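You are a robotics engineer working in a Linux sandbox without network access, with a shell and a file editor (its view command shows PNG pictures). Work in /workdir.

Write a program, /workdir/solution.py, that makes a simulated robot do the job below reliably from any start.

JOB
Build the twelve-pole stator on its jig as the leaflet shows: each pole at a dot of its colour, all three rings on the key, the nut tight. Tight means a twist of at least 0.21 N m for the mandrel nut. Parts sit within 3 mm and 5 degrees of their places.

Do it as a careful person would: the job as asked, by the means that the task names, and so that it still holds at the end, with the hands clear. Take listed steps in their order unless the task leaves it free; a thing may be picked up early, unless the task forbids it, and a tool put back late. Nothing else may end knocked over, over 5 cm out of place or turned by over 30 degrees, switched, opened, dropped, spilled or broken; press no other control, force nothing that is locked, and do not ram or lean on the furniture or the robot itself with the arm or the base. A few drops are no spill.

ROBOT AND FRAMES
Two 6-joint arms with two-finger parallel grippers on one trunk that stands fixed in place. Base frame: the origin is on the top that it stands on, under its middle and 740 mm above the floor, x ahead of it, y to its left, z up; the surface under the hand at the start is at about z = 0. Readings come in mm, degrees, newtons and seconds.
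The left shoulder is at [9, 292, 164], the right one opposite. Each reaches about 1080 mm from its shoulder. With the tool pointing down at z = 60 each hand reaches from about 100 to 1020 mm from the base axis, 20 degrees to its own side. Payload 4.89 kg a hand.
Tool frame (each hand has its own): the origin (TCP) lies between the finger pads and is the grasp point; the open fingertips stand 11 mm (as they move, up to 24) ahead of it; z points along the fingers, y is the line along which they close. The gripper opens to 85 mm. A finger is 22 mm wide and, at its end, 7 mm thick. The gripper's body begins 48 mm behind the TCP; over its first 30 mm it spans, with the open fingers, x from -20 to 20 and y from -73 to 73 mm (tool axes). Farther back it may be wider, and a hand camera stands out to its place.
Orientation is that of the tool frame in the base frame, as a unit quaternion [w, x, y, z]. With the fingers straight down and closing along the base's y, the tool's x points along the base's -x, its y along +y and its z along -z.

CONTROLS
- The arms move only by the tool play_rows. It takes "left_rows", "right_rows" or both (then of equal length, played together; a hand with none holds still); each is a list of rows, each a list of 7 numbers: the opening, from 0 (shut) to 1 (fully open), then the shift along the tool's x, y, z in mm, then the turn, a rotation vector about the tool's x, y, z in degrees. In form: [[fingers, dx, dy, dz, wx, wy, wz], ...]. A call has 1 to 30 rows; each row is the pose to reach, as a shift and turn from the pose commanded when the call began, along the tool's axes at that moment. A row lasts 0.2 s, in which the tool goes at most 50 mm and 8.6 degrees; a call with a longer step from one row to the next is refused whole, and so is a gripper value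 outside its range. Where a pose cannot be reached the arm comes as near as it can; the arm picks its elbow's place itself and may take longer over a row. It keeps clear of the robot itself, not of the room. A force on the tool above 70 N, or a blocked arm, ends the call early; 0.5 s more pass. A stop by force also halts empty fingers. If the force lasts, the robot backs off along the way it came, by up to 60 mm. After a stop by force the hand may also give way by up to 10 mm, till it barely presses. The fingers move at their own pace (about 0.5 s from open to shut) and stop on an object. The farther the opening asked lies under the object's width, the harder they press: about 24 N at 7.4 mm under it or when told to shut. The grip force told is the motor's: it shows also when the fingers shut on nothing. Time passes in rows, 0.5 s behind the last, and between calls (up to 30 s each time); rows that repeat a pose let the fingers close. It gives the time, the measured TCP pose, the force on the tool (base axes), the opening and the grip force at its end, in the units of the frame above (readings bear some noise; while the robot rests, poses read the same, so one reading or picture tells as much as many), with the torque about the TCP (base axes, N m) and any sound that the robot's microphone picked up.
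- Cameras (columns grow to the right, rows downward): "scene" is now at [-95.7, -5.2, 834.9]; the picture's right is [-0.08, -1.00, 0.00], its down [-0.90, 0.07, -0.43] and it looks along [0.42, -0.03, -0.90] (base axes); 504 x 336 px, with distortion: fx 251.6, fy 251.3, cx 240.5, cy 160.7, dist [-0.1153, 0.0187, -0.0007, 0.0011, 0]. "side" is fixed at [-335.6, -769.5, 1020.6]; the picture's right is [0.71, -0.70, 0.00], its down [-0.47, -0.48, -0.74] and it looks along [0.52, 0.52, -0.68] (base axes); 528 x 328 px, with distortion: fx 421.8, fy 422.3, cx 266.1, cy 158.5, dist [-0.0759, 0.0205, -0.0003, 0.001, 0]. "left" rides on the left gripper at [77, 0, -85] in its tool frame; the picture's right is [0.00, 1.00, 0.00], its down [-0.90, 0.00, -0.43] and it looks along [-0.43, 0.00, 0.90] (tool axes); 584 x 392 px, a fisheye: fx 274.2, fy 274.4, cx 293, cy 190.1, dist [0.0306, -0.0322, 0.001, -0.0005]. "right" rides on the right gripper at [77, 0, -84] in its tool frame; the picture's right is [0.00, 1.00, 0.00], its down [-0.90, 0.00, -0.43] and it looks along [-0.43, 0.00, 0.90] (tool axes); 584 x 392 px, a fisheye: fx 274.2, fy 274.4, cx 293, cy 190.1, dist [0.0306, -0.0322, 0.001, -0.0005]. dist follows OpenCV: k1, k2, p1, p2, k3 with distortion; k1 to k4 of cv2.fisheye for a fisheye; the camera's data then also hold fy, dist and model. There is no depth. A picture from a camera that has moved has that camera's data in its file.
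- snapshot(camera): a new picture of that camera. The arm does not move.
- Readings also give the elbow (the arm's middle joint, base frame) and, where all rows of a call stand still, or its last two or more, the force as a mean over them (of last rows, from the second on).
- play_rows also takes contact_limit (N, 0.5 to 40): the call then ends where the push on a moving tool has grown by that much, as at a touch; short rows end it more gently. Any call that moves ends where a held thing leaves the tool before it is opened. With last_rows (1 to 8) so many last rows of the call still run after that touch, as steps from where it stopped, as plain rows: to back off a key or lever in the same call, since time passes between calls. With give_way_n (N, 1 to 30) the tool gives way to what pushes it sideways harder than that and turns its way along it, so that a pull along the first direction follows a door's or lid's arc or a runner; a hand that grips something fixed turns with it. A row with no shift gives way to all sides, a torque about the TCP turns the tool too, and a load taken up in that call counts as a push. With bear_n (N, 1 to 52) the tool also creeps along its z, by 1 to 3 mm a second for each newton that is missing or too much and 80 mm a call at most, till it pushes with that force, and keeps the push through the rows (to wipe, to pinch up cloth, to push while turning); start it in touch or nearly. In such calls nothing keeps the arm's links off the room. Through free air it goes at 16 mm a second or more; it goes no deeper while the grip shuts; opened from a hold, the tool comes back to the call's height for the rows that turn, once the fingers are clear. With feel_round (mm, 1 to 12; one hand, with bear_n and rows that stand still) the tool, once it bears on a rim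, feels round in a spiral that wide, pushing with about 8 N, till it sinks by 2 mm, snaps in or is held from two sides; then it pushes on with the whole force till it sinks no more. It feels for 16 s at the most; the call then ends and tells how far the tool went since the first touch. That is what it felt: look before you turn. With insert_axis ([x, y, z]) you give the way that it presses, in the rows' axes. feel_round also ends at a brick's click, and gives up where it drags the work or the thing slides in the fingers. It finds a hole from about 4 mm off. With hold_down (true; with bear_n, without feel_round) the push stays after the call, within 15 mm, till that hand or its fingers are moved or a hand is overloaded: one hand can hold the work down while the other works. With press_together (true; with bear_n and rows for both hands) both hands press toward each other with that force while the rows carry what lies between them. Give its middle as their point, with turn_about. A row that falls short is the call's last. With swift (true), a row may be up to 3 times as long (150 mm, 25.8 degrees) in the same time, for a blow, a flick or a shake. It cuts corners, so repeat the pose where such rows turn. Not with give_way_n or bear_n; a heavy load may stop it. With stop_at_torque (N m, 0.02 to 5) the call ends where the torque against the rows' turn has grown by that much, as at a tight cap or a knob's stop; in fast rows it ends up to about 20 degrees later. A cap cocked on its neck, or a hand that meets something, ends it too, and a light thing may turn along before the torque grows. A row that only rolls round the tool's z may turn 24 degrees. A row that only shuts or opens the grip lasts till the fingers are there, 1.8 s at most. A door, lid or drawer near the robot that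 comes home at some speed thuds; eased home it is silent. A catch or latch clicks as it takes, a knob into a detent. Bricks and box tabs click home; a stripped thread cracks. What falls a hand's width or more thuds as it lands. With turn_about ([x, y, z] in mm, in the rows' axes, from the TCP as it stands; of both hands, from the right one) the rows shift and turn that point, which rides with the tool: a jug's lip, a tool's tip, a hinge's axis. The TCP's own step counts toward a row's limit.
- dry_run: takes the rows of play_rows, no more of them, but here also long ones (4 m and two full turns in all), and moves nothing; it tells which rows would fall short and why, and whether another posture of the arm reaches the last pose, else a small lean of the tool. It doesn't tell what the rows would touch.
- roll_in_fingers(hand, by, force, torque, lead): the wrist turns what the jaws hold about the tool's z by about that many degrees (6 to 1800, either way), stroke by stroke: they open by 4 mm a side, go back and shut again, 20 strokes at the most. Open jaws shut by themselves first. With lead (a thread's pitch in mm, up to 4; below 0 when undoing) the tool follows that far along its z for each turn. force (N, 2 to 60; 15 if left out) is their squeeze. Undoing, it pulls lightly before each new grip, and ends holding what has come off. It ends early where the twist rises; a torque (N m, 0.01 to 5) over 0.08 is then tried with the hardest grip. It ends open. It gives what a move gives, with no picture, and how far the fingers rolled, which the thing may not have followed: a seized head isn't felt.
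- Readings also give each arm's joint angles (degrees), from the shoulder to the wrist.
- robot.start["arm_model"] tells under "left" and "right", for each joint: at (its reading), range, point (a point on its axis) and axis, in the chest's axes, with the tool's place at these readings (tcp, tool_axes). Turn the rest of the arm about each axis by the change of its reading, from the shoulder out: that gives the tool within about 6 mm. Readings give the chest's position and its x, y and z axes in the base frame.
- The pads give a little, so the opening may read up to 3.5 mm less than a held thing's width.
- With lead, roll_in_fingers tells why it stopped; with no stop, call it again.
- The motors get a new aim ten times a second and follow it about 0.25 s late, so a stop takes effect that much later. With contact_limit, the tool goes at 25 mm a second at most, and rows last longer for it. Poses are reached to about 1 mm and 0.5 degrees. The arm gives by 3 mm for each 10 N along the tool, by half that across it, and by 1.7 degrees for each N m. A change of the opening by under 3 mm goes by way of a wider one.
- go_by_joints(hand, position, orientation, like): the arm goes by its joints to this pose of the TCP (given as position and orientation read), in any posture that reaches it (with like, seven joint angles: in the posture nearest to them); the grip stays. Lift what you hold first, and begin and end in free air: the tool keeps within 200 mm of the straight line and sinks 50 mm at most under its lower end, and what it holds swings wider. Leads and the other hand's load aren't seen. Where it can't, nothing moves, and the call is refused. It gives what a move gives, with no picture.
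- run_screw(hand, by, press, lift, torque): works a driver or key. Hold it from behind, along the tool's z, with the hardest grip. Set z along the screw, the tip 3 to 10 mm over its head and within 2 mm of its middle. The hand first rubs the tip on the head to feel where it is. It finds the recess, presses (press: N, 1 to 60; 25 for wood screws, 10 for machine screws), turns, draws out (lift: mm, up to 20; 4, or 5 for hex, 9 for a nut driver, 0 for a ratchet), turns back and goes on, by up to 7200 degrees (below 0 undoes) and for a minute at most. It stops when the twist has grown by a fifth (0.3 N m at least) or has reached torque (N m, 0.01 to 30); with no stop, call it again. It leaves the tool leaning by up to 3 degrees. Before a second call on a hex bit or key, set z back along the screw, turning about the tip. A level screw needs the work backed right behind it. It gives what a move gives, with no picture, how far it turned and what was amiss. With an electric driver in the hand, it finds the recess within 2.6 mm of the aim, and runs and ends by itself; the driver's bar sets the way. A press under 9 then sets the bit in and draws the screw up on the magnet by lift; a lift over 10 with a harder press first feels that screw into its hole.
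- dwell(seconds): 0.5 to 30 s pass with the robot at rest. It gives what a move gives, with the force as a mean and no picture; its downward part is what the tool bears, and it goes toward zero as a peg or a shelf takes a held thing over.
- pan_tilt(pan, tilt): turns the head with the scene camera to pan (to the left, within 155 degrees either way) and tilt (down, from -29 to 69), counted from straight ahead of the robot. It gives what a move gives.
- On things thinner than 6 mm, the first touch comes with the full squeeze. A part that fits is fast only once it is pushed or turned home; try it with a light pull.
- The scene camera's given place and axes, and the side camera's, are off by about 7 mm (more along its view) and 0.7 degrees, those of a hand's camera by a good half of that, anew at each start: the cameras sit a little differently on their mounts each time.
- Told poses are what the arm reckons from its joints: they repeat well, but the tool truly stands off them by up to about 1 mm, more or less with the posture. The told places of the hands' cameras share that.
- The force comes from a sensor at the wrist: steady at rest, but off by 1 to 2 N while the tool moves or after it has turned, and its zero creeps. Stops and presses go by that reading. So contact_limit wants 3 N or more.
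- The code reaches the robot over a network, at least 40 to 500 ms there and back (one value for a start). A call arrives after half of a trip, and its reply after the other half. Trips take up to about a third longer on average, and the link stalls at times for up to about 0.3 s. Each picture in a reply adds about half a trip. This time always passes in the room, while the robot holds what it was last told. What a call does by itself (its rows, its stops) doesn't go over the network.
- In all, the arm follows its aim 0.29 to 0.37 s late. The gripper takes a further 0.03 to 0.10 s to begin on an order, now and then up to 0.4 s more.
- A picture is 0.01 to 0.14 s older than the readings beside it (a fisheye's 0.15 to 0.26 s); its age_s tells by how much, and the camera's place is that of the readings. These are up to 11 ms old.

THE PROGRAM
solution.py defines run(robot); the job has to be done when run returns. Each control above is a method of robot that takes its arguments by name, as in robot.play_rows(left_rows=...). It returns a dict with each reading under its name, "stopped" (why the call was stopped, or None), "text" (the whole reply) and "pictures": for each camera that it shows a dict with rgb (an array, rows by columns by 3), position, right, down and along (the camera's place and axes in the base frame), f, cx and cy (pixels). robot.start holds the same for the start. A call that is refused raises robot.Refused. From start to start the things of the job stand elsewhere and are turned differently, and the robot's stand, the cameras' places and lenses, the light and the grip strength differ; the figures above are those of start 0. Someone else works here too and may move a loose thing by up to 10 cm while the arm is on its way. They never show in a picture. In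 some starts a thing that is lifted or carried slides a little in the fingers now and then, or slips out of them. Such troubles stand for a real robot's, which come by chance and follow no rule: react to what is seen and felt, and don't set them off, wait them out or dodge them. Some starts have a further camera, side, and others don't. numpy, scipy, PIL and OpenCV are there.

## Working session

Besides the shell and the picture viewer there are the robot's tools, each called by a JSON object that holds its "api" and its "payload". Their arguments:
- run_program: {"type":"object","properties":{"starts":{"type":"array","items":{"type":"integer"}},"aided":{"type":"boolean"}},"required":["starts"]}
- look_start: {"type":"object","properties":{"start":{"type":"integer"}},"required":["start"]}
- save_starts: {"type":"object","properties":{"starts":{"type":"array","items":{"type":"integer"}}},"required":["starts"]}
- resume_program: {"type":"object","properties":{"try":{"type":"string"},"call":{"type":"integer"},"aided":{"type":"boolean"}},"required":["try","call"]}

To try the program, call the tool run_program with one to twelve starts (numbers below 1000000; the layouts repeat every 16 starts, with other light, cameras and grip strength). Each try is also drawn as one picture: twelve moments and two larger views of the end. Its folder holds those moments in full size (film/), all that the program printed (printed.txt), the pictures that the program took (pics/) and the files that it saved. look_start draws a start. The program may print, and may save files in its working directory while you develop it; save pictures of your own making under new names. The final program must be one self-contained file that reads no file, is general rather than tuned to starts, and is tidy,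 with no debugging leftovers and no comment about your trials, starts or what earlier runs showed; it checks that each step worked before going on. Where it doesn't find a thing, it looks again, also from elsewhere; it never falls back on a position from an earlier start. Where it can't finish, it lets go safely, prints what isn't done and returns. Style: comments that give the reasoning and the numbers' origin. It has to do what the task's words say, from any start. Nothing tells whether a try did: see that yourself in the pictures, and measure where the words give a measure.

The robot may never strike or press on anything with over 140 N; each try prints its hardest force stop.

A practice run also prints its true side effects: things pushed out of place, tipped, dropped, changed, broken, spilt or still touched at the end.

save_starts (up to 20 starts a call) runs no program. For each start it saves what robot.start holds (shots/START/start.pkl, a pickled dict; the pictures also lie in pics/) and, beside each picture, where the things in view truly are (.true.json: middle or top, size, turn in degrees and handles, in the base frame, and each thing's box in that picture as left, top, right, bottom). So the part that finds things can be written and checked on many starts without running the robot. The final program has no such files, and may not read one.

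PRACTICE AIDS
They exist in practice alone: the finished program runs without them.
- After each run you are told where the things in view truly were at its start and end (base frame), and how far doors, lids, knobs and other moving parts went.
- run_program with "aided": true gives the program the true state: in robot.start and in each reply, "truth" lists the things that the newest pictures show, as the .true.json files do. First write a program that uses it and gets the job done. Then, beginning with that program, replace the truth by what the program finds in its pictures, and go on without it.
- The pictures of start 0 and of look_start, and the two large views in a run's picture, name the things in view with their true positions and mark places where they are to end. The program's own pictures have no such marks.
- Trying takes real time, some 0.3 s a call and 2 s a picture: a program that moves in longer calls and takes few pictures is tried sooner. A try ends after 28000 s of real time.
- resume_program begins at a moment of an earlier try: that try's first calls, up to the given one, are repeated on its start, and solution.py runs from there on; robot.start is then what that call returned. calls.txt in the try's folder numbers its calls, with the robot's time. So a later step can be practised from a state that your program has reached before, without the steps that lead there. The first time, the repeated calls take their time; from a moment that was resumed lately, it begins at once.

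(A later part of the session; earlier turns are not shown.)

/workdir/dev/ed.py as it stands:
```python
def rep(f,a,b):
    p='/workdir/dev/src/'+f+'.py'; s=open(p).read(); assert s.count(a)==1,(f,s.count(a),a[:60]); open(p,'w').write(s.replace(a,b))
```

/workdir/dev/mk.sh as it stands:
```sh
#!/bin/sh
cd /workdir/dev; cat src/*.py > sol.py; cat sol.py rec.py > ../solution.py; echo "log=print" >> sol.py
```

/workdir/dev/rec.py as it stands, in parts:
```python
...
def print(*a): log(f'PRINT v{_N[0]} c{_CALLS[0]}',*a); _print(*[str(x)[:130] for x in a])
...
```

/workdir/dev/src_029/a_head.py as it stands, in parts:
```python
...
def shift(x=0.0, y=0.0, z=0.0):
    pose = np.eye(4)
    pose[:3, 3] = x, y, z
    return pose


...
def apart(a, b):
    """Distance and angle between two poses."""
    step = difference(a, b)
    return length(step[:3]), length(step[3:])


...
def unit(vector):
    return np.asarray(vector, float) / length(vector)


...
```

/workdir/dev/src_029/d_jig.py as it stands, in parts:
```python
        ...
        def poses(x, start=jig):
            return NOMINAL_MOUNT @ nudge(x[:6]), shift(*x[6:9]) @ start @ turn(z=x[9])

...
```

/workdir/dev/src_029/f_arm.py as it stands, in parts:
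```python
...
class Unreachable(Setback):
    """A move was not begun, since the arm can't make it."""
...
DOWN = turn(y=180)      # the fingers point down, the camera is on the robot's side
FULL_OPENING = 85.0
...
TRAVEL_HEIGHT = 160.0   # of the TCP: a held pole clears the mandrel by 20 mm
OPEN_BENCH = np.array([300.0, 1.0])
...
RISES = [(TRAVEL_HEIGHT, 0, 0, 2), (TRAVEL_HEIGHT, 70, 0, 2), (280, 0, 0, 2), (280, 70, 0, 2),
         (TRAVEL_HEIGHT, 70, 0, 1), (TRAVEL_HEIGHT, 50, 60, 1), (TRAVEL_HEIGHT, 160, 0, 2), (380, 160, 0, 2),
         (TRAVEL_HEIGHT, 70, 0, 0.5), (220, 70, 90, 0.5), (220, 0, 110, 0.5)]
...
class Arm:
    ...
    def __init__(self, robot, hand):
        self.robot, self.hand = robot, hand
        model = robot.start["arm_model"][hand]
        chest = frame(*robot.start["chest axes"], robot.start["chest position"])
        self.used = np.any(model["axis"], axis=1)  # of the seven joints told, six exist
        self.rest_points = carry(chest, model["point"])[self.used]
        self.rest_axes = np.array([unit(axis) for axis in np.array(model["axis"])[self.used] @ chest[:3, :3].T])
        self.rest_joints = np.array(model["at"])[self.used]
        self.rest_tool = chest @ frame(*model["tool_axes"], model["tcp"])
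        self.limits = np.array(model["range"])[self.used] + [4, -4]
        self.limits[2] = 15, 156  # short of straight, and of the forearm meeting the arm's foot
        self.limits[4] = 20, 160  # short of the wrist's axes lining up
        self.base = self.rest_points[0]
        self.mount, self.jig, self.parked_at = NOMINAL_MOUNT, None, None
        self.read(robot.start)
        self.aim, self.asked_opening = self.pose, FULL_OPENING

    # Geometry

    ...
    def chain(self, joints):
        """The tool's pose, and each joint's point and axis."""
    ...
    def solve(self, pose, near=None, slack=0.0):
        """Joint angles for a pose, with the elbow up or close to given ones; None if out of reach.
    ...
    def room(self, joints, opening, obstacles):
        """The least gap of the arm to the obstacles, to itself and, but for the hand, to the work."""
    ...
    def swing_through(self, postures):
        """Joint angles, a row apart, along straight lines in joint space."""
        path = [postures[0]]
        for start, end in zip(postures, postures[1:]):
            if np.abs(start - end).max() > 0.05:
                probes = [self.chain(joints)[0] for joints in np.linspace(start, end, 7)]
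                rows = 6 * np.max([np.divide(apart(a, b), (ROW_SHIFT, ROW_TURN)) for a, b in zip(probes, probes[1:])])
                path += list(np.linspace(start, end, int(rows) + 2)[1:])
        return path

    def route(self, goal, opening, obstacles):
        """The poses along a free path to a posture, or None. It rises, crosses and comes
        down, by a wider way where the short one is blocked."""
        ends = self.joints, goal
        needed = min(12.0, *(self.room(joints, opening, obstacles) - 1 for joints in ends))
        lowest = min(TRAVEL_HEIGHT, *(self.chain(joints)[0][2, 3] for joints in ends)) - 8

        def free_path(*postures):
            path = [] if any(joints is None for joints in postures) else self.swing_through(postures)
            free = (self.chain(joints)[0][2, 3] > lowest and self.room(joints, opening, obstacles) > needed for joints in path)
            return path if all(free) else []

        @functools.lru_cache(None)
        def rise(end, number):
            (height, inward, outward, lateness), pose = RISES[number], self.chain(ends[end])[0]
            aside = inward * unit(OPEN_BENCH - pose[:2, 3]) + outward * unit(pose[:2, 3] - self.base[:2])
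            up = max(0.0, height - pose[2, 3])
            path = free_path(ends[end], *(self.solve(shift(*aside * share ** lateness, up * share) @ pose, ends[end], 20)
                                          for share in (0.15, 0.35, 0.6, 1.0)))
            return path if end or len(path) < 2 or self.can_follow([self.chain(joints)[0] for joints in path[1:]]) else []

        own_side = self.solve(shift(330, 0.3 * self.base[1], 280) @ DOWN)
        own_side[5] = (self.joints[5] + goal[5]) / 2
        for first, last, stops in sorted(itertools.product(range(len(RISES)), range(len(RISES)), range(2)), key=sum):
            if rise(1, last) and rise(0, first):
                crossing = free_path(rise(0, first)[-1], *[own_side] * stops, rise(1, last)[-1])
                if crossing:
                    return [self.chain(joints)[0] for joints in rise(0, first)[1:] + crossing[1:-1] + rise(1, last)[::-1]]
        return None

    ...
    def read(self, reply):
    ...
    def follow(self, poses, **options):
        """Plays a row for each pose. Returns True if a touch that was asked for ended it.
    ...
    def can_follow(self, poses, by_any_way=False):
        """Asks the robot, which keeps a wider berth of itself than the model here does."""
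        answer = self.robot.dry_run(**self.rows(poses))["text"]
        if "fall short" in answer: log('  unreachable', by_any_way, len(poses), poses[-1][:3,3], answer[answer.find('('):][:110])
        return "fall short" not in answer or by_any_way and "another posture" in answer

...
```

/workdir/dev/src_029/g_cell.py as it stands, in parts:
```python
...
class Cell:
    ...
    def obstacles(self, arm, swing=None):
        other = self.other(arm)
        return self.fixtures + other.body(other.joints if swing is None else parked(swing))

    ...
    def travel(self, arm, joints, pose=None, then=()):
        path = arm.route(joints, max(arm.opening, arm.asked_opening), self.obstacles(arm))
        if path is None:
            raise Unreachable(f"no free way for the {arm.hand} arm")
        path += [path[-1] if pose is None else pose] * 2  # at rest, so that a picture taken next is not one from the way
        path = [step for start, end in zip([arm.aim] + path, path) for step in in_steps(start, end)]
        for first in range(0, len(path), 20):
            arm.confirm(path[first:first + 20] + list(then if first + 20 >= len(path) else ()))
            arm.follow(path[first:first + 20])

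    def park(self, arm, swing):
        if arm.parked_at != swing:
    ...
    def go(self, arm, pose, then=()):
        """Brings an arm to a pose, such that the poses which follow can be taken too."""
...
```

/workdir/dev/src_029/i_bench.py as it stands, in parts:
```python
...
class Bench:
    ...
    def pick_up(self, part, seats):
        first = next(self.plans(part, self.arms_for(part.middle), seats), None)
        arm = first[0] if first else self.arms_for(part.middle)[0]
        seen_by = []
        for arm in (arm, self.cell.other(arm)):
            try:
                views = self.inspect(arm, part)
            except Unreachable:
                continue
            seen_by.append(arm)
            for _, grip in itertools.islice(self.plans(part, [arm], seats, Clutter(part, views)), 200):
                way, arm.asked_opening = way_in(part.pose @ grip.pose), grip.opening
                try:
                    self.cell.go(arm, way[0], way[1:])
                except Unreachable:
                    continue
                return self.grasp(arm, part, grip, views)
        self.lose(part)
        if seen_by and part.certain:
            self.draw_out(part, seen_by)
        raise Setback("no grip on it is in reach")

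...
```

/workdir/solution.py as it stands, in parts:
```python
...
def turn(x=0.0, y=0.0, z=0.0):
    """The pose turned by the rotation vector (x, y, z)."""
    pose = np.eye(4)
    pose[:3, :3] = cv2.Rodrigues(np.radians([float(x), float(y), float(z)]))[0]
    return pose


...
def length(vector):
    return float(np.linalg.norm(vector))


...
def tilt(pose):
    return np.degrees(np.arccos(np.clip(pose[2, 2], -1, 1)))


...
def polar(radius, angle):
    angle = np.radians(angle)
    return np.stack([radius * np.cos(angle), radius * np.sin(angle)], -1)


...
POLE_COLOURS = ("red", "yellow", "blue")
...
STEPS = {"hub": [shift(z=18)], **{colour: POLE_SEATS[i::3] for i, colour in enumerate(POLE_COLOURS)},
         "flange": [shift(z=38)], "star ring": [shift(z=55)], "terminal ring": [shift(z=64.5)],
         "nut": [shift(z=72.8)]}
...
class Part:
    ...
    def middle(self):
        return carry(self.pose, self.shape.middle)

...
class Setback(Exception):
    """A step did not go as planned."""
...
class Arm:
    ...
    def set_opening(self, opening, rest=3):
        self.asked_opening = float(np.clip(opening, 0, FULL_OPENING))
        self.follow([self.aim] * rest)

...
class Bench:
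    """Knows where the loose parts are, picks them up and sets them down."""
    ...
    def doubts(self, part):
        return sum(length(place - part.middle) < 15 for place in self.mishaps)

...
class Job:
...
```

```bash
cd /workdir/dev; cat > /tmp/e9.py <<'EOF'
import sys,re; sys.path.insert(0,'/workdir/dev')
from ed import rep
p='/workdir/dev/src/f_arm.py'; s=open(p).read()
s=s[:s.index('    def route(')]+'''    def poses(self, postures):
        return [self.chain(joints)[0] for joints in postures]

    def route(self, goal, opening, obstacles):
        """The joint angles along a free path to a posture, or None. It rises, crosses and
        comes down, by a wider way where the short one is blocked."""
        ends = self.joints, goal
        needed = min(12.0, *(self.room(joints, opening, obstacles) - 1 for joints in ends))
        lowest = min(TRAVEL_HEIGHT, *(pose[2, 3] for pose in self.poses(ends))) - 8

        def free_path(*postures, needed=needed):
            path = [] if any(joints is None for joints in postures) else self.swing_through(postures)
            free = (self.chain(joints)[0][2, 3] > lowest and self.room(joints, opening, obstacles) > needed for joints in path)
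            return path if all(free) else []

        def way_up(joints, height, inward, outward, lateness):
            pose = self.chain(joints)[0]
            aside = inward * unit(OPEN_BENCH - pose[:2, 3]) + outward * unit(pose[:2, 3] - self.base[:2])
            up = max(0.0, height - pose[2, 3])
            return free_path(joints, *(self.solve(shift(*aside * share ** lateness, up * share) @ pose, joints, 20)
                                       for share in (0.15, 0.35, 0.6, 1.0)))

        @functools.lru_cache(None)
        def rise(end, number):
            path = []
            if number < len(RISES):
                path = way_up(ends[end], *RISES[number])
            elif apart(self.pose, self.chain(self.way_back[0])[0])[0] < 60:  # out of a tight place, as it came in
                path = free_path(self.joints, *self.way_back, needed=min(needed, 0.0))
            return path if end or len(path) < 2 or self.can_follow(self.poses(path[1:])) else []

        own_side = self.solve(shift(330, 0.3 * self.base[1], 280) @ DOWN)
        own_side[5] = (self.joints[5] + goal[5]) / 2
        for first, last, stops in sorted(itertools.product(range(len(RISES) + 1), range(len(RISES)), range(2)), key=sum):
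            if rise(1, last) and rise(0, first):
                crossing = free_path(rise(0, first)[-1], *[own_side] * stops, rise(1, last)[-1])
                if crossing:
                    return rise(0, first)[1:] + crossing[1:-1] + rise(1, last)[::-1]
        return None

'''+s[s.index('    # Moves'):]
open(p,'w').write(s)
rep('f_arm','''        self.aim, self.asked_opening = self.pose, FULL_OPENING

    # Geometry''','''        self.aim, self.asked_opening, self.way_back = self.pose, FULL_OPENING, [self.joints]

    # Geometry''')
rep('f_arm','probes = [self.chain(joints)[0] for joints in np.linspace(start, end, 7)]','probes = self.poses(np.linspace(start, end, 7))')
rep('g_cell','''        path = arm.route(joints, max(arm.opening, arm.asked_opening), self.obstacles(arm))
        if path is None:
            raise Unreachable(f"no free way for the {arm.hand} arm")
''','''        postures = arm.route(joints, max(arm.opening, arm.asked_opening), self.obstacles(arm))
        if postures is None:
            raise Unreachable(f"no free way for the {arm.hand} arm")
        path = arm.poses(postures)
        heights = np.array([step[2, 3] for step in path])
''')
rep('g_cell','''            arm.follow(path[first:first + 20])
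''','''            arm.follow(path[first:first + 20])
        arm.way_back = postures[np.flatnonzero(heights > heights.max() - 15)[-1]:][::-1]
''')
rep('i_bench','''                    self.cell.go(arm, way[0], way[1:])
''','''                    self.cell.go(arm, way[0], [*way[1:], shift(z=7) @ way[-1], shift(z=4) @ way[0]])
''')
EOF
python3 /tmp/e9.py; sh mk.sh; sed -n 50,66p src/g_cell.py; for r in ../runs/029_*; do echo "$r $(grep -c unreachable $r/log.txt) $(tail -1 $r/log.txt) pinch $(grep -c pinch $r/log.txt) lowerTrue $(grep -c 'lower True' $r/log.txt) press $(grep press $r/log.txt | awk '{print $2}' | sort -g | sed -n '1p;$p' | tr '\n' ' ') rolled $(grep -o 'rolled: [0-9.]*' $r/log.txt | cut -d' ' -f2 | tr '\n' ' ')"; done; sh lg.sh 029_start105 | tail -42
```

```text
    def travel(self, arm, joints, pose=None, then=()):
        postures = arm.route(joints, max(arm.opening, arm.asked_opening), self.obstacles(arm))
        if postures is None:
            raise Unreachable(f"no free way for the {arm.hand} arm")
        path = arm.poses(postures)
        heights = np.array([step[2, 3] for step in path])
        path += [path[-1] if pose is None else pose] * 2  # at rest, so that a picture taken next is not one from the way
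        path = [step for start, end in zip([arm.aim] + path, path) for step in in_steps(start, end)]
        for first in range(0, len(path), 20):
            arm.confirm(path[first:first + 20] + list(then if first + 20 >= len(path) else ()))
            arm.follow(path[first:first + 20])
        arm.way_back = postures[np.flatnonzero(heights > heights.max() - 15)[-1]:][::-1]

    def park(self, arm, swing):
        if arm.parked_at != swing:
            self.travel(arm, parked(swing))
../runs/029_start100 11 END cpu 301 pinch 1 lowerTrue 1 press 0.4 1.7  rolled 900.0 900.0 357.0 20.0 
../runs/029_start101 5 END cpu 275 pinch 0 lowerTrue 1 press -0.3 0.3  rolled 900.0 900.0 363.0 0.0 
../runs/029_start102 7 END cpu 277 pinch 1 lowerTrue 1 press -0.4 0.8  rolled 900.0 900.0 369.0 0.0 
../runs/029_start103 6 END cpu 270 pinch 1 lowerTrue 1 press -0.5 0.5  rolled 900.0 900.0 363.0 20.0 
../runs/029_start104 7 END cpu 323 pinch 1 lowerTrue 1 press -0.0 0.8  rolled 900.0 900.0 334.0 0.0 
../runs/029_start105 14 END cpu 786 pinch 1 lowerTrue 2 press 0.0 1.0  rolled 900.0 900.0 362.0 0.0 
../runs/029_start106 8 END cpu 308 pinch 2 lowerTrue 2 press -0.0 0.9  rolled 900.0 900.0 347.0 1.0 
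../runs/029_start107 7 END cpu 327 pinch 1 lowerTrue 1 press -0.2 0.7  rolled 900.0 900.0 361.0 20.0 
../runs/029_start108 3 END cpu 285 pinch 3 lowerTrue 1 press 0.1 0.8  rolled 900.0 900.0 364.0 0.0 
../runs/029_start109 9 END cpu 282 pinch 2 lowerTrue 1 press -0.2 0.7  rolled 900.0 900.0 380.0 0.0 
../runs/029_start110 782 END cpu 548 pinch 1 lowerTrue 0 press -0.2 0.4  rolled 
../runs/029_start111 6 END cpu 319 pinch 2 lowerTrue 1 press 0.2 1.2  rolled 900.0 900.0 345.0 0.0 
 grasp [ 0 0 56] slant 0 0 20 31 True
I v98 left blue [ 305 -203 25] -180 0 
 grasp [-0 -0 57] slant 0 0 20 31 True
PRINT v100 blue: it has slid in the fingers
 set down [140 79 18]
I v102 left blue [140 81 20] 165 0 
 grasp [ 0 0 57] slant 0 0 20 31 True
I v111 right blue [310 179 24] 67 0 
 grasp [-0 -0 56] slant 0 0 20 31 True
I v117 left blue [ 270 -325 25] -130 0 
 grasp [-0 -0 57] slant 0 0 20 31 True
I v123 left blue [ 67 -283 21] 130 0 
 grasp [-0 -5 56] slant 15 15 20 31 True
I v129 right flange [159 220 9] 97 0 
 grasp [ 0 0 32] slant 0 0 34 44 True
PRINT v130 flange:  1 (right hand): the held thing left the tool
I v134 right flange [158 221 8] 98 0 
 grasp [-0 0 32 ] slant 0 0 34 44 True
I v140 right star ring [ 450 -107 4] -57 0 
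 grasp [-0 -0 22] slant 0 0 54 65 True
I v146 right terminal ring [ 477 -248 4] -162 0 
 grasp [-0 0 21 ] slant 0 0 56 68 True
 HEARD 1144 heard: thud
PRINT v147 terminal ring:  8 (right hand): the held thing left the tool
comb v152 [('nut', ([ 427, -369, 19]), 1, 0, '')]
comb v152 [('nut', ([ 427, -369, 19]), 1, 0, '')]
comb v162 [('terminal ring', ([ 416, -155, 28]), 90, 0, '')]
I v164 right terminal ring [ 415 -154 28 ] 8 89 
 grasp [-2 1 23] slant 30 60 56 68 True
PRINT v166 terminal ring: it doesn't go down over the key
 set down [ 139 -159 6]
I v168 left terminal ring [ 140 -160 4] -144 0 
 grasp [-0 -0 21] slant 0 0 56 68 True
PRINT v170 terminal ring: it has slid in the fingers
PRINT v170 terminal ring:  9 (left hand): the held thing left the tool
comb v174 [('terminal ring', ([ 145, -158, 2]), 5, 0, '')]
I v186 left terminal ring [ 144 -157 4 ] 179 0 
 grasp [-0 0 21] slant 0 0 56 68 True
I v192 right nut [ 427 -369 11] 0 0 
 grasp [ 0 0 36] slant 0 0 28 40 True
PRINT v195 The stator is built and its nut is tight
END 786
```

```bash
cd /workdir; head -2 runs/029_start100/log.txt; grep "INSPECT\|press" runs/029_start100/log.txt | awk '/INSPECT/{a=$5" "$6} /press/{print a,$0}'; echo; for r in runs/024_* runs/029_*; do grep "INSPECT\|press" $r/log.txt | awk '/INSPECT/{a=$6} /press/{print a,$2}'; done | python3 -c "
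import sys,collections,numpy as np
d=collections.defaultdict(list)
for l in sys.stdin: a,b=l.split(); d[a].append(float(b))
for k,v in d.items(): print(k,len(v),np.round([min(v),np.mean(v),np.std(v),max(v)],2))"
```

```text
left [ 3.18 -0.44  0.38  0.08 -0.33  0.18] [275.24 -30.33   0.23] -180.0
right [ 2.58  0.8   7.43  0.08 -0.13 -0.54] [275.45 -29.24   0.23] -179.77
right hub   press 0.8 [-2.56 -1.51 10.92]
right red   press 1.1 [-1.38 -1.68 10.7 ]
left red   press 0.5 [-1.18  1.78  7.96]
right red   press 1.1 [-2.47 -1.41 10.97]
right red   press 1.0 [-2.13 -1.56 10.74]
left yellow   press 0.5 [-1.34  2.    7.81]
left yellow   press 0.4 [-1.05  1.31  8.07]
left yellow   press 0.6 [-1.34  1.27  8.05]
right yellow   press 1.1 [-1.75 -1.77 10.35]
left blue   press 0.5 [-1.39  2.03  8.69]
right blue   press 1.2 [-2.73 -2.4  11.64]
left blue   press 0.6 [-0.71  2.08  7.67]
left blue   press 0.5 [0.38 1.5  7.21]
left flange   press 0.5 [-1.02  1.45  7.65]
right star   press 1.0 [-1.03 -1.9  10.7 ]
right terminal   press 1.4 [-0.96 -1.73 11.07]
right nut   press 1.7 [-2.68 -1.63 11.07]

hub 23 [-0.5   0.05  0.27  0.8 ]
red 92 [-0.5   0.19  0.28  1.1 ]
yellow 92 [-0.7   0.2   0.28  1.1 ]
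blue 90 [-0.2   0.25  0.24  1.2 ]
flange 21 [-0.2   0.12  0.17  0.5 ]
star 21 [-0.4   0.15  0.32  1.  ]
terminal 21 [0.1  0.65 0.33 1.4 ]
nut 21 [0.3  0.75 0.3  1.7 ]
```

View /workdir/runs/029_start100/film.png

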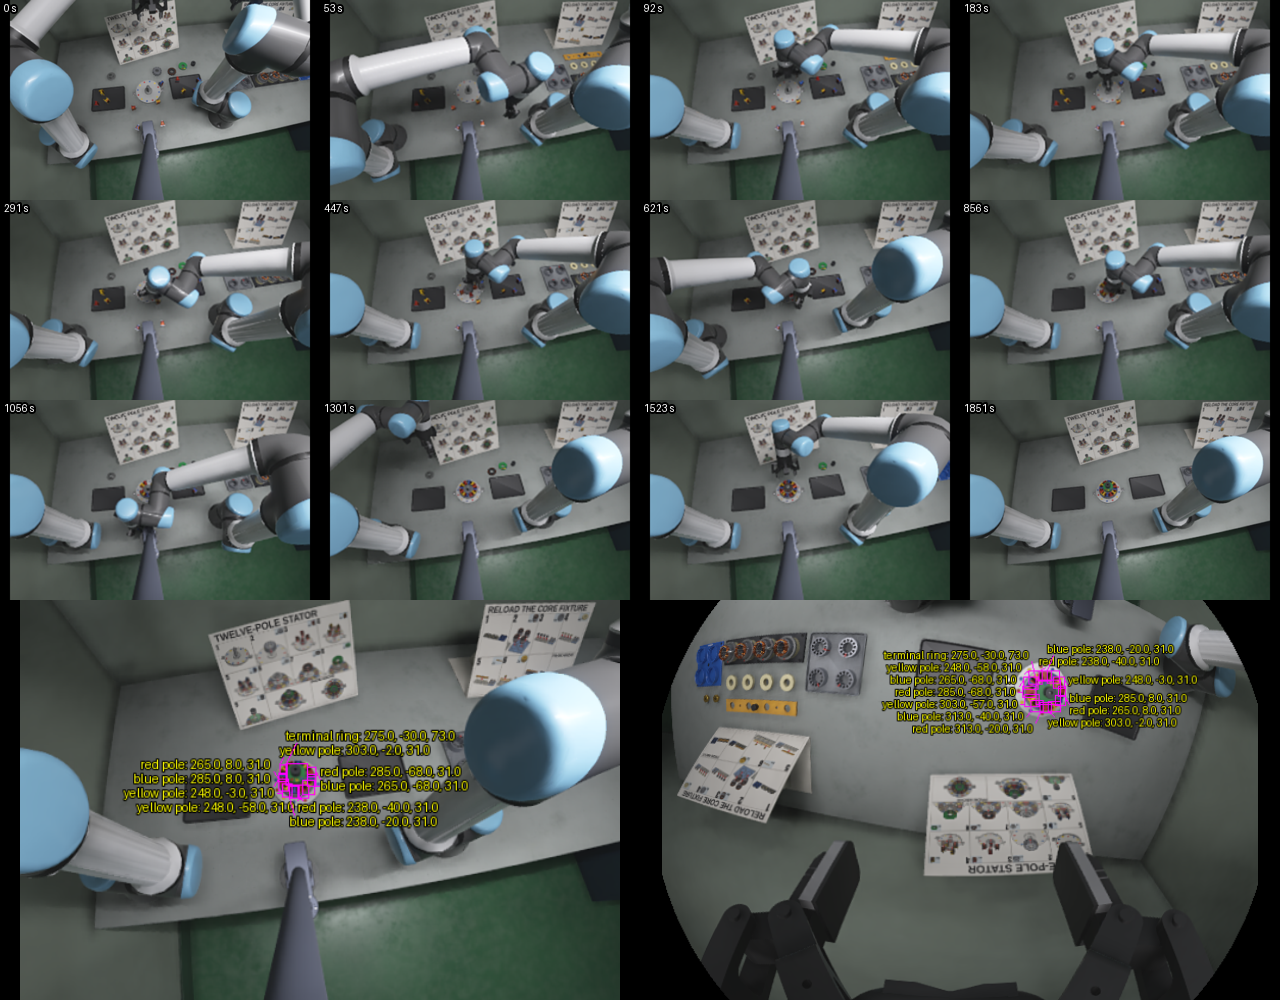

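```bash
cd /workdir/dev; cat > /tmp/e10.py <<'EOF'
import sys,re; sys.path.insert(0,'/workdir/dev')
from ed import rep
rep('j_job','give = 0.9  #','give = 0.5  #')
rep('j_job','''        if abs(proud) > 1.8:
''','''        if abs(proud) > 2.0:  # the job allows 3 mm, and the arm may be off by 1
''')
EOF
python3 /tmp/e10.py; cat > torture2.py <<'EOF'

# ---- dev only: drops near the feet and the mast
for _n in list(STEPS):
    if _n not in('hub','red'): STEPS[_n]=[]
_ms=Bench.missing
Bench.missing=lambda s,n:_ms(s,n)+(4 if n in POLE_COLOURS else 1)-len(STEPS[n])
_DONE=set(); _pi=Job.put_in
def _pi2(self,seats):
    arm,p,g=self.bench.held
    if p.name=='red' and len(seats) not in _DONE and len(seats)>1:
        _DONE.add(len(seats)); rng=np.random.default_rng(int(abs(sum(self.robot.start['left_position']))*10)+len(seats)+SEED)
        other=self.cell.other(arm); side=np.sign(other.base[1])
        for _ in range(200):
            xy=polar(rng.uniform(70,110),rng.uniform(-110,110)) if len(seats)==3 else other.base[:2]+polar(rng.uniform(115,150),-side*rng.uniform(0,120))
            try: self.cell.go(arm,shift(*xy,rng.uniform(50,110))@turn(z=rng.uniform(0,360))@DOWN@turn(x=rng.uniform(-30,30),y=rng.uniform(-30,30))@shift(z=-37)); break
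            except Unreachable: pass
        arm.set_opening(35); arm.set_opening(0); self.bench.parts=[q for q in self.bench.parts if q.name!='red']; _AT[0]=xy; raise Setback(f'DROPPED {xy.round()}')
    return _pi(self,seats)
Job.put_in=_pi2
_AT=[None]; _fi=Bench.find
def _fi2(self,name):
    p=_fi(self,name)
    if _AT[0] is not None:
        q=min((q for q in self.parts if q.name==name),key=lambda q:length(q.middle[:2]-_AT[0])-200*(tilt(q.pose)>40))
        if self.doubts(q)<4: return q
    return p
Bench.find=_fi2
EOF
sh mk.sh; (echo; echo SEED=1; cat torture2.py) >> ../solution.py
```

```text
(no output)
```

{"api": "run_program", "payload": {"starts": [2,3,6,7,8,11,12,15], "aided": true}}

```text
start 2: the program ran to its end; ended at 1480 s after 974 calls; force stops 0; side effects: none; picture: runs/030_start2/film.png
truly, at the start (base frame, mm): slotted hub middle [351.0, 36.0, 10.0], turned 39.0 degrees; red pole middle [257.0, -265.0, 25.0], turned 180.0 degrees; yellow pole middle [163.0, 337.0, 21.0], turned 24.0 degrees; blue pole middle [190.0, 236.0, 25.0], turned -125.0 degrees; red pole middle [154.0, -109.0, 21.0], turned 82.0 degrees; yellow pole middle [249.0, 128.0, 25.0], turned -126.0 degrees; blue pole middle [78.0, -177.0, 21.0], turned -149.0 degrees; red pole middle [197.0, 136.0, 25.0], turned -179.0 degrees; yellow pole middle [249.0, 224.0, 25.0], turned 14.0 degrees; blue pole middle [257.0, -327.0, 25.0], turned 180.0 degrees; red pole middle [-19.0, 230.0, 21.0], turned -94.0 degrees; yellow pole middle [54.0, -250.0, 21.0], turned -56.0 degrees; blue pole middle [302.0, -78.0, 21.0], turned -2.0 degrees; locking flange middle [365.0, 244.0, 9.0], turned 5.0 degrees; star ring middle [391.0, -102.0, 5.0], turned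 -157.0 degrees; terminal ring middle [380.0, -242.0, 9.0], turned 103.0 degrees
truly, at the end (base frame, mm): slotted hub middle [225.0, -30.0, 28.0], turned 90.0 degrees; red pole middle [235.0, -68.0, 31.0], turned -75.0 degrees; yellow pole middle [163.0, 337.0, 21.0], turned 24.0 degrees; blue pole middle [190.0, 236.0, 25.0], turned -125.0 degrees; red pole middle [187.0, -40.0, 31.0], turned -165.0 degrees; yellow pole middle [249.0, 128.0, 25.0], turned -126.0 degrees; blue pole middle [78.0, -177.0, 21.0], turned -149.0 degrees; red pole middle [215.0, 7.0, 31.0], turned 105.0 degrees; yellow pole middle [249.0, 224.0, 25.0], turned 14.0 degrees; blue pole middle [257.0, -327.0, 25.0], turned 180.0 degrees; red pole middle [263.0, -20.0, 31.0], turned 15.0 degrees; yellow pole middle [54.0, -250.0, 21.0], turned -56.0 degrees; blue pole middle [302.0, -78.0, 21.0], turned -2.0 degrees; locking flange middle [365.0, 244.0, 9.0], turned 5.0 degrees; star ring middle [391.0, -102.0, 5.0], turned -157.0 degrees; terminal ring middle [380.0, -242.0, 9.0], turned 103.0 degrees
hub: it has slid in the fingers
red: DROPPED [  33. -293.]
red: stopped in row 18 (left hand): the held thing left the tool
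red: it has slid in the fingers
red: stopped in row 9 (right hand): the held thing left the tool
red: stopped in row 1 (right hand): the held thing left the tool
red: it has slid in the fingers
The stator is built and its nut is tight.

start 3: the program ran to its end; ended at 1424 s after 973 calls; force stops 0; side effects: none; picture: runs/030_start3/film.png
truly, at the start (base frame, mm): slotted hub middle [385.0, -37.0, 10.0], turned 43.0 degrees; red pole middle [307.0, -265.0, 25.0], turned 180.0 degrees; yellow pole middle [316.0, 296.0, 25.0], turned 105.0 degrees; blue pole middle [256.0, 211.0, 25.0], turned -157.0 degrees; red pole middle [157.0, -153.0, 21.0], turned 38.0 degrees; yellow pole middle [338.0, 153.0, 25.0], turned 175.0 degrees; blue pole middle [107.0, -249.0, 21.0], turned -154.0 degrees; red pole middle [132.0, 110.0, 21.0], turned 97.0 degrees; yellow pole middle [344.0, 215.0, 25.0], turned 175.0 degrees; blue pole middle [342.0, -439.0, 21.0], turned -156.0 degrees; red pole middle [155.0, 211.0, 21.0], turned -144.0 degrees; yellow pole middle [75.0, -181.0, 21.0], turned 148.0 degrees; blue pole middle [281.0, -181.0, 25.0], turned 2.0 degrees; locking flange middle [458.0, 257.0, 9.0], turned 71.0 degrees; star ring middle [434.0, -195.0, 5.0], turned 61.0 degrees; terminal ring middle [414.0, -299.0, 9.0], turned 107.0 degrees
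truly, at the end (base frame, mm): slotted hub middle [275.0, -30.0, 28.0], turned 90.0 degrees; red pole middle [400.0, 387.0, 9.0], turned -143.0 degrees; yellow pole middle [316.0, 296.0, 25.0], turned 105.0 degrees; blue pole middle [256.0, 211.0, 25.0], turned -157.0 degrees; red pole middle [157.0, -153.0, 21.0], turned 38.0 degrees; yellow pole middle [338.0, 153.0, 25.0], turned 175.0 degrees; blue pole middle [107.0, -249.0, 21.0], turned -154.0 degrees; red pole middle [132.0, 110.0, 21.0], turned 97.0 degrees; yellow pole middle [344.0, 215.0, 25.0], turned 175.0 degrees; blue pole middle [342.0, -439.0, 21.0], turned -156.0 degrees; red pole middle [155.0, 211.0, 21.0], turned -144.0 degrees; yellow pole middle [75.0, -181.0, 21.0], turned 148.0 degrees; blue pole middle [281.0, -181.0, 25.0], turned 2.0 degrees; locking flange middle [458.0, 257.0, 9.0], turned 71.0 degrees; star ring middle [434.0, -195.0, 5.0], turned 61.0 degrees; terminal ring middle [414.0, -299.0, 9.0], turned 107.0 degrees
red: DROPPED [142. 306.]
Stopped: the red part could not be built in.
Not built in: 4 x red pole

start 6: the program ran to its end; ended at 1384 s after 782 calls; force stops 0; side effects: none; picture: runs/030_start6/film.png
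truly, at the start (base frame, mm): slotted hub middle [427.0, 29.0, 10.0], turned 147.0 degrees; red pole middle [307.0, -265.0, 25.0], turned 180.0 degrees; yellow pole middle [391.0, 329.0, 22.0], turned -157.0 degrees; blue pole middle [312.0, 229.0, 25.0], turned 89.0 degrees; red pole middle [172.0, -40.0, 21.0], turned -87.0 degrees; yellow pole middle [325.0, 84.0, 21.0], turned -131.0 degrees; blue pole middle [142.0, -219.0, 21.0], turned 128.0 degrees; red pole middle [148.0, 14.0, 21.0], turned -178.0 degrees; yellow pole middle [356.0, 214.0, 25.0], turned 164.0 degrees; blue pole middle [297.0, -312.0, 25.0], turned 42.0 degrees; red pole middle [45.0, 150.0, 21.0], turned -100.0 degrees; yellow pole middle [239.0, -265.0, 25.0], turned 180.0 degrees; blue pole middle [397.0, -71.0, 21.0], turned 4.0 degrees; locking flange middle [475.0, -75.0, 9.0], turned 96.0 degrees; star ring middle [449.0, -162.0, 5.0], turned -157.0 degrees; terminal ring middle [421.0, -283.0, 9.0], turned 118.0 degrees
truly, at the end (base frame, mm): slotted hub middle [275.0, -30.0, 28.0], turned 90.0 degrees; red pole middle [285.0, -68.0, 31.0], turned -75.0 degrees; yellow pole middle [391.0, 329.0, 22.0], turned -157.0 degrees; blue pole middle [312.0, 229.0, 25.0], turned 89.0 degrees; red pole middle [313.0, -20.0, 31.0], turned 15.0 degrees; yellow pole middle [325.0, 84.0, 21.0], turned -131.0 degrees; blue pole middle [142.0, -219.0, 21.0], turned 128.0 degrees; red pole middle [265.0, 7.0, 31.0], turned 106.0 degrees; yellow pole middle [356.0, 214.0, 25.0], turned 164.0 degrees; blue pole middle [297.0, -312.0, 25.0], turned 42.0 degrees; red pole middle [237.0, -40.0, 31.0], turned -165.0 degrees; yellow pole middle [239.0, -265.0, 25.0], turned 180.0 degrees; blue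 pole middle [397.0, -71.0, 21.0], turned 4.0 degrees; locking flange middle [475.0, -75.0, 9.0], turned 96.0 degrees; star ring middle [449.0, -162.0, 5.0], turned -157.0 degrees; terminal ring middle [421.0, -283.0, 9.0], turned 118.0 degrees
red: DROPPED [183. 407.]
red: DROPPED [ 18. 107.]
red: DROPPED [ 174. -345.]
The stator is built and its nut is tight.

start 7: the program ran to its end; ended at 3132 s after 1815 calls; force stops 0; side effects: sg pole on the floor; picture: runs/030_start7/film.png
truly, at the start (base frame, mm): slotted hub middle [481.0, 298.0, 10.0], turned 85.0 degrees; red pole middle [329.0, -288.0, 25.0], turned -72.0 degrees; yellow pole middle [371.0, 363.0, 21.0], turned 121.0 degrees; blue pole middle [55.0, 175.0, 21.0], turned -149.0 degrees; red pole middle [268.0, -201.0, 25.0], turned 164.0 degrees; yellow pole middle [324.0, 120.0, 25.0], turned -115.0 degrees; blue pole middle [235.0, -321.0, 25.0], turned 164.0 degrees; red pole middle [135.0, 83.0, 21.0], turned 99.0 degrees; yellow pole middle [311.0, 216.0, 25.0], turned 46.0 degrees; blue pole middle [315.0, -355.0, 25.0], turned 135.0 degrees; red pole middle [245.0, 375.0, 21.0], turned 37.0 degrees; yellow pole middle [255.0, -243.0, 25.0], turned -123.0 degrees; blue pole middle [361.0, -204.0, 25.0], turned -158.0 degrees; locking flange middle [406.0, -16.0, 9.0], turned -78.0 degrees; star ring middle [462.0, -131.0, 5.0], turned 41.0 degrees; terminal ring middle [458.0, -249.0, 9.0], turned -68.0 degrees
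truly, at the end (base frame, mm): slotted hub middle [275.0, -30.0, 28.0], turned 90.0 degrees; red pole middle [-889.0, -111.0, -731.0], turned -39.0 degrees; yellow pole middle [371.0, 363.0, 21.0], turned 121.0 degrees; blue pole middle [55.0, 175.0, 21.0], turned -149.0 degrees; red pole middle [63.0, -312.0, 9.0], turned 50.0 degrees; yellow pole middle [324.0, 120.0, 25.0], turned -115.0 degrees; blue pole middle [235.0, -321.0, 25.0], turned 164.0 degrees; red pole middle [265.0, 8.0, 31.0], turned 105.0 degrees; yellow pole middle [311.0, 216.0, 25.0], turned 46.0 degrees; blue pole middle [315.0, -355.0, 25.0], turned 135.0 degrees; red pole middle [312.0, -20.0, 31.0], turned 14.0 degrees; yellow pole middle [255.0, -243.0, 25.0], turned -123.0 degrees; blue pole middle [361.0, -204.0, 25.0], turned -158.0 degrees; locking flange middle [406.0, -16.0, 9.0], turned -78.0 degrees; star ring middle [462.0, -131.0, 5.0], turned 41.0 degrees; terminal ring middle [458.0, -249.0, 9.0], turned -68.0 degrees
red: DROPPED [ 107. -290.]
red: the left arm fell short
red: the left arm fell short
red: the left arm fell short
red: the left arm fell short
red: DROPPED [11. 81.]
red: the left arm fell short
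red: stopped in row 11 (left hand): the arm was blocked (arm near the other arm)
red: the left arm fell short
red: the left arm fell short
red: the left arm fell short
red: the left arm fell short
red: the left arm fell short
red: the left arm fell short
red: the left arm fell short
red: the left arm fell short
red: the left arm fell short
red: the left arm fell short
red: the left arm fell short
red: the left arm fell short
red: the left arm fell short
red: the left arm fell short
red: stopped in row 11 (left hand): the arm was blocked (arm near the other arm)
red: the left arm fell short
red: the left arm fell short
red: the left arm fell short
red: the left arm fell short
red: the left arm fell short
red: the left arm fell short
red: stopped in row 11 (left hand): the arm was blocked (arm near the other arm)
Stopped: the red part could not be built in.
Not built in: 2 x red pole

start 8: the program ran to its end; ended at 1095 s after 711 calls; force stops 0; side effects: sg pole on the floor; picture: runs/030_start8/film.png
truly, at the start (base frame, mm): slotted hub middle [122.0, 53.0, 10.0], turned 8.0 degrees; red pole middle [307.0, -215.0, 25.0], turned 180.0 degrees; yellow pole middle [330.0, 340.0, 25.0], turned 177.0 degrees; blue pole middle [233.0, 289.0, 25.0], turned -71.0 degrees; red pole middle [239.0, -153.0, 25.0], turned 180.0 degrees; yellow pole middle [398.0, 6.0, 21.0], turned 78.0 degrees; blue pole middle [67.0, -260.0, 21.0], turned -81.0 degrees; red pole middle [170.0, 140.0, 21.0], turned 30.0 degrees; yellow pole middle [342.0, 281.0, 25.0], turned -117.0 degrees; blue pole middle [272.0, -291.0, 25.0], turned -156.0 degrees; red pole middle [83.0, 168.0, 21.0], turned 162.0 degrees; yellow pole middle [119.0, -216.0, 21.0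], turned 55.0 degrees; blue pole middle [282.0, -174.0, 25.0], turned 179.0 degrees; locking flange middle [506.0, 249.0, 9.0], turned 87.0 degrees; star ring middle [420.0, -133.0, 5.0], turned -76.0 degrees; terminal ring middle [452.0, -235.0, 9.0], turned 58.0 degrees
truly, at the end (base frame, mm): slotted hub middle [275.0, 20.0, 28.0], turned 90.0 degrees; red pole middle [237.0, 10.0, 31.0], turned -165.0 degrees; yellow pole middle [330.0, 340.0, 25.0], turned 177.0 degrees; blue pole middle [233.0, 289.0, 25.0], turned -71.0 degrees; red pole middle [311.0, -152.0, -725.0], turned 131.0 degrees; yellow pole middle [398.0, 6.0, 21.0], turned 78.0 degrees; blue pole middle [70.0, -254.0, 21.0], turned -97.0 degrees; red pole middle [313.0, 30.0, 31.0], turned 15.0 degrees; yellow pole middle [342.0, 281.0, 25.0], turned -117.0 degrees; blue pole middle [272.0, -291.0, 25.0], turned -156.0 degrees; red pole middle [265.0, 57.0, 31.0], turned 105.0 degrees; yellow pole middle [119.0, -216.0, 21.0], turned 55.0 degrees; blue pole middle [282.0, -174.0, 25.0], turned 179.0 degrees; locking flange middle [506.0, 249.0, 9.0], turned 87.0 degrees; star ring middle [420.0, -133.0, 5.0], turned -76.0 degrees; terminal ring middle [452.0, -235.0, 9.0], turned 58.0 degrees
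red: it is not where it was
red: stopped in row 1 (right hand): the held thing left the tool
red: DROPPED [ 57. -75.]
red: it has moved
red: DROPPED [  58. -286.]
Stopped: the red part is nowhere in sight.
Not built in: 1 x red pole

start 11: the program ran to its end; ended at 2263 s after 1366 calls; force stops 0; side effects: none; picture: runs/030_start11/film.png
truly, at the start (base frame, mm): slotted hub middle [424.0, 235.0, 10.0], turned 105.0 degrees; red pole middle [196.0, -220.0, 25.0], turned 173.0 degrees; yellow pole middle [299.0, 286.0, 25.0], turned -180.0 degrees; blue pole middle [57.0, 85.0, 21.0], turned 62.0 degrees; red pole middle [175.0, -157.0, 25.0], turned -86.0 degrees; yellow pole middle [299.0, 147.0, 25.0], turned 5.0 degrees; blue pole middle [262.0, -360.0, 21.0], turned -53.0 degrees; red pole middle [130.0, -65.0, 21.0], turned -62.0 degrees; yellow pole middle [316.0, 214.0, 25.0], turned 24.0 degrees; blue pole middle [428.0, -357.0, 21.0], turned 1.0 degrees; red pole middle [210.0, 300.0, 25.0], turned -83.0 degrees; yellow pole middle [148.0, -214.0, 25.0], turned 50.0 degrees; blue pole middle [338.0, -256.0, 21.0], turned -159.0 degrees; locking flange middle [404.0, 83.0, 9.0], turned 93.0 degrees; star ring middle [456.0, -74.0, 5.0], turned 174.0 degrees; terminal ring middle [447.0, -282.0, 9.0], turned -178.0 degrees
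truly, at the end (base frame, mm): slotted hub middle [275.0, -30.0, 28.0], turned 90.0 degrees; red pole middle [154.0, -380.0, 9.0], turned -79.0 degrees; yellow pole middle [299.0, 286.0, 25.0], turned -180.0 degrees; blue pole middle [57.0, 85.0, 21.0], turned 62.0 degrees; red pole middle [286.0, -68.0, 31.0], turned -75.0 degrees; yellow pole middle [299.0, 147.0, 25.0], turned 5.0 degrees; blue pole middle [262.0, -360.0, 21.0], turned -53.0 degrees; red pole middle [238.0, -40.0, 31.0], turned -165.0 degrees; yellow pole middle [316.0, 214.0, 25.0], turned 24.0 degrees; blue pole middle [428.0, -357.0, 21.0], turned 1.0 degrees; red pole middle [210.0, 300.0, 25.0], turned -83.0 degrees; yellow pole middle [124.0, -246.0, 25.0], turned 67.0 degrees; blue pole middle [338.0, -256.0, 21.0], turned -159.0 degrees; locking flange middle [404.0, 83.0, 9.0], turned 93.0 degrees; star ring middle [456.0, -74.0, 5.0], turned 174.0 degrees; terminal ring middle [447.0, -282.0, 9.0], turned -178.0 degrees
hub: stopped in row 9 (left hand): the held thing left the tool
hub: it has slid in the fingers
red: DROPPED [  41. -293.]
red: DROPPED [ 36. -96.]
red: no grip on it is in reach
red: DROPPED [ 148. -325.]
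red: a finger met something
red: a finger met something
red: a finger met something
red: a finger met something
red: a finger met something
red: a finger met something
red: the fingers missed it
red: no grip on it is in reach
red: no grip on it is in reach
red: no grip on it is in reach
red: no grip on it is in reach
red: no grip on it is in reach
red: no grip on it is in reach
red: no grip on it is in reach
red: no grip on it is in reach
red: no grip on it is in reach
red: no grip on it is in reach
red: no grip on it is in reach
red: no grip on it is in reach
red: no grip on it is in reach
red: no grip on it is in reach
red: no grip on it is in reach
red: no grip on it is in reach
Stopped: the red part could not be built in.
Not built in: 2 x red pole

start 12: the program ran to its end; ended at 1228 s after 792 calls; force stops 0; side effects: sg pole on the floor; picture: runs/030_start12/film.png
truly, at the start (base frame, mm): slotted hub middle [399.0, 46.0, 10.0], turned 90.0 degrees; red pole middle [301.0, -283.0, 25.0], turned 86.0 degrees; yellow pole middle [291.0, 271.0, 25.0], turned -148.0 degrees; blue pole middle [135.0, 204.0, 21.0], turned 6.0 degrees; red pole middle [152.0, -69.0, 21.0], turned -85.0 degrees; yellow pole middle [322.0, 50.0, 21.0], turned 19.0 degrees; blue pole middle [239.0, -327.0, 25.0], turned 180.0 degrees; red pole middle [120.0, 45.0, 21.0], turned -168.0 degrees; yellow pole middle [258.0, 177.0, 25.0], turned 154.0 degrees; blue pole middle [307.0, -327.0, 25.0], turned 180.0 degrees; red pole middle [157.0, 252.0, 21.0], turned 165.0 degrees; yellow pole middle [221.0, -231.0, 25.0], turned 47.0 degrees; blue pole middle [372.0, -179.0, 21.0], turned 111.0 degrees; locking flange middle [428.0, 185.0, 9.0], turned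 177.0 degrees; star ring middle [389.0, -78.0, 5.0], turned -130.0 degrees; terminal ring middle [453.0, -225.0, 9.0], turned -130.0 degrees
truly, at the end (base frame, mm): slotted hub middle [275.0, -30.0, 28.0], turned 90.0 degrees; red pole middle [265.0, 8.0, 31.0], turned 105.0 degrees; yellow pole middle [291.0, 271.0, 25.0], turned -148.0 degrees; blue pole middle [135.0, 204.0, 21.0], turned 6.0 degrees; red pole middle [13.0, -213.0, -731.0], turned 66.0 degrees; yellow pole middle [322.0, 50.0, 21.0], turned 19.0 degrees; blue pole middle [239.0, -327.0, 25.0], turned 180.0 degrees; red pole middle [285.0, -68.0, 31.0], turned -76.0 degrees; yellow pole middle [258.0, 177.0, 25.0], turned 154.0 degrees; blue pole middle [307.0, -327.0, 25.0], turned 180.0 degrees; red pole middle [313.0, -20.0, 31.0], turned 15.0 degrees; yellow pole middle [221.0, -231.0, 25.0], turned 47.0 degrees; blue pole middle [372.0, -179.0, 21.0], turned 111.0 degrees; locking flange middle [428.0, 185.0, 9.0], turned 177.0 degrees; star ring middle [389.0, -78.0, 5.0], turned -130.0 degrees; terminal ring middle [453.0, -225.0, 9.0], turned -130.0 degrees
red: DROPPED [  56. -297.]
red: DROPPED [ 8. 90.]
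red: DROPPED [168. 350.]
Stopped: the red part is nowhere in sight.
Not built in: 1 x red pole

start 15: the program ran to its end; ended at 3696 s after 2456 calls; force stops 0; side effects: none; picture: runs/030_start15/film.png
truly, at the start (base frame, mm): slotted hub middle [392.0, 147.0, 10.0], turned -95.0 degrees; red pole middle [291.0, -220.0, 25.0], turned -172.0 degrees; yellow pole middle [433.0, 292.0, 21.0], turned 142.0 degrees; blue pole middle [160.0, 173.0, 21.0], turned 91.0 degrees; red pole middle [106.0, 17.0, 21.0], turned 134.0 degrees; yellow pole middle [307.0, 193.0, 25.0], turned 180.0 degrees; blue pole middle [216.0, -279.0, 25.0], turned 162.0 degrees; red pole middle [253.0, 180.0, 25.0], turned 126.0 degrees; yellow pole middle [307.0, 255.0, 25.0], turned 180.0 degrees; blue pole middle [285.0, -274.0, 25.0], turned -161.0 degrees; red pole middle [379.0, 316.0, 21.0], turned -1.0 degrees; yellow pole middle [40.0, -157.0, 21.0], turned 72.0 degrees; blue pole middle [287.0, -144.0, 25.0], turned -138.0 degrees; locking flange middle [448.0, 22.0, 9.0], turned 136.0 degrees; star ring middle [410.0, -136.0, 5.0], turned 58.0 degrees; terminal ring middle [414.0, -244.0, 9.0], turned -64.0 degrees
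truly, at the end (base frame, mm): slotted hub middle [275.0, 20.0, 28.0], turned 90.0 degrees; red pole middle [237.0, 10.0, 31.0], turned -164.0 degrees; yellow pole middle [433.0, 292.0, 21.0], turned 142.0 degrees; blue pole middle [160.0, 173.0, 21.0], turned 91.0 degrees; red pole middle [265.0, 58.0, 31.0], turned 105.0 degrees; yellow pole middle [306.0, 193.0, 25.0], turned -179.0 degrees; blue pole middle [216.0, -279.0, 25.0], turned 162.0 degrees; red pole middle [-21.0, 51.0, 15.0], turned -87.0 degrees; yellow pole middle [305.0, 255.0, 25.0], turned -179.0 degrees; blue pole middle [285.0, -274.0, 25.0], turned -161.0 degrees; red pole middle [285.0, -17.0, 31.0], turned -75.0 degrees; yellow pole middle [40.0, -157.0, 21.0], turned 72.0 degrees; blue pole middle [287.0, -144.0, 25.0], turned -138.0 degrees; locking flange middle [448.0, 22.0, 9.0], turned 136.0 degrees; star ring middle [410.0, -136.0, 5.0], turned 58.0 degrees; terminal ring middle [414.0, -244.0, 9.0], turned -64.0 degrees
red: DROPPED [129. 289.]
red: a finger met something
red: it is not where it was
red: stopped in row 1 (left hand): the held thing left the tool
red: it is not where it was
red: DROPPED [66. 81.]
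red: no grip on it is in reach
red: no grip on it is in reach
red: no grip on it is in reach
red: no grip on it is in reach
red: no grip on it is in reach
red: no grip on it is in reach
red: no grip on it is in reach
red: DROPPED [ 176. -407.]
red: no grip on it is in reach
red: no grip on it is in reach
red: no grip on it is in reach
red: no grip on it is in reach
red: no grip on it is in reach
red: no grip on it is in reach
red: no grip on it is in reach
red: no grip on it is in reach
red: no grip on it is in reach
red: no grip on it is in reach
red: no grip on it is in reach
red: no grip on it is in reach
red: no grip on it is in reach
red: no grip on it is in reach
red: no grip on it is in reach
red: no grip on it is in reach
red: no grip on it is in reach
red: no grip on it is in reach
red: no grip on it is in reach
red: no grip on it is in reach
red: no grip on it is in reach
red: no grip on it is in reach
red: no grip on it is in reach
red: no grip on it is in reach
Stopped: the red part could not be built in.
Not built in: 1 x red pole
```

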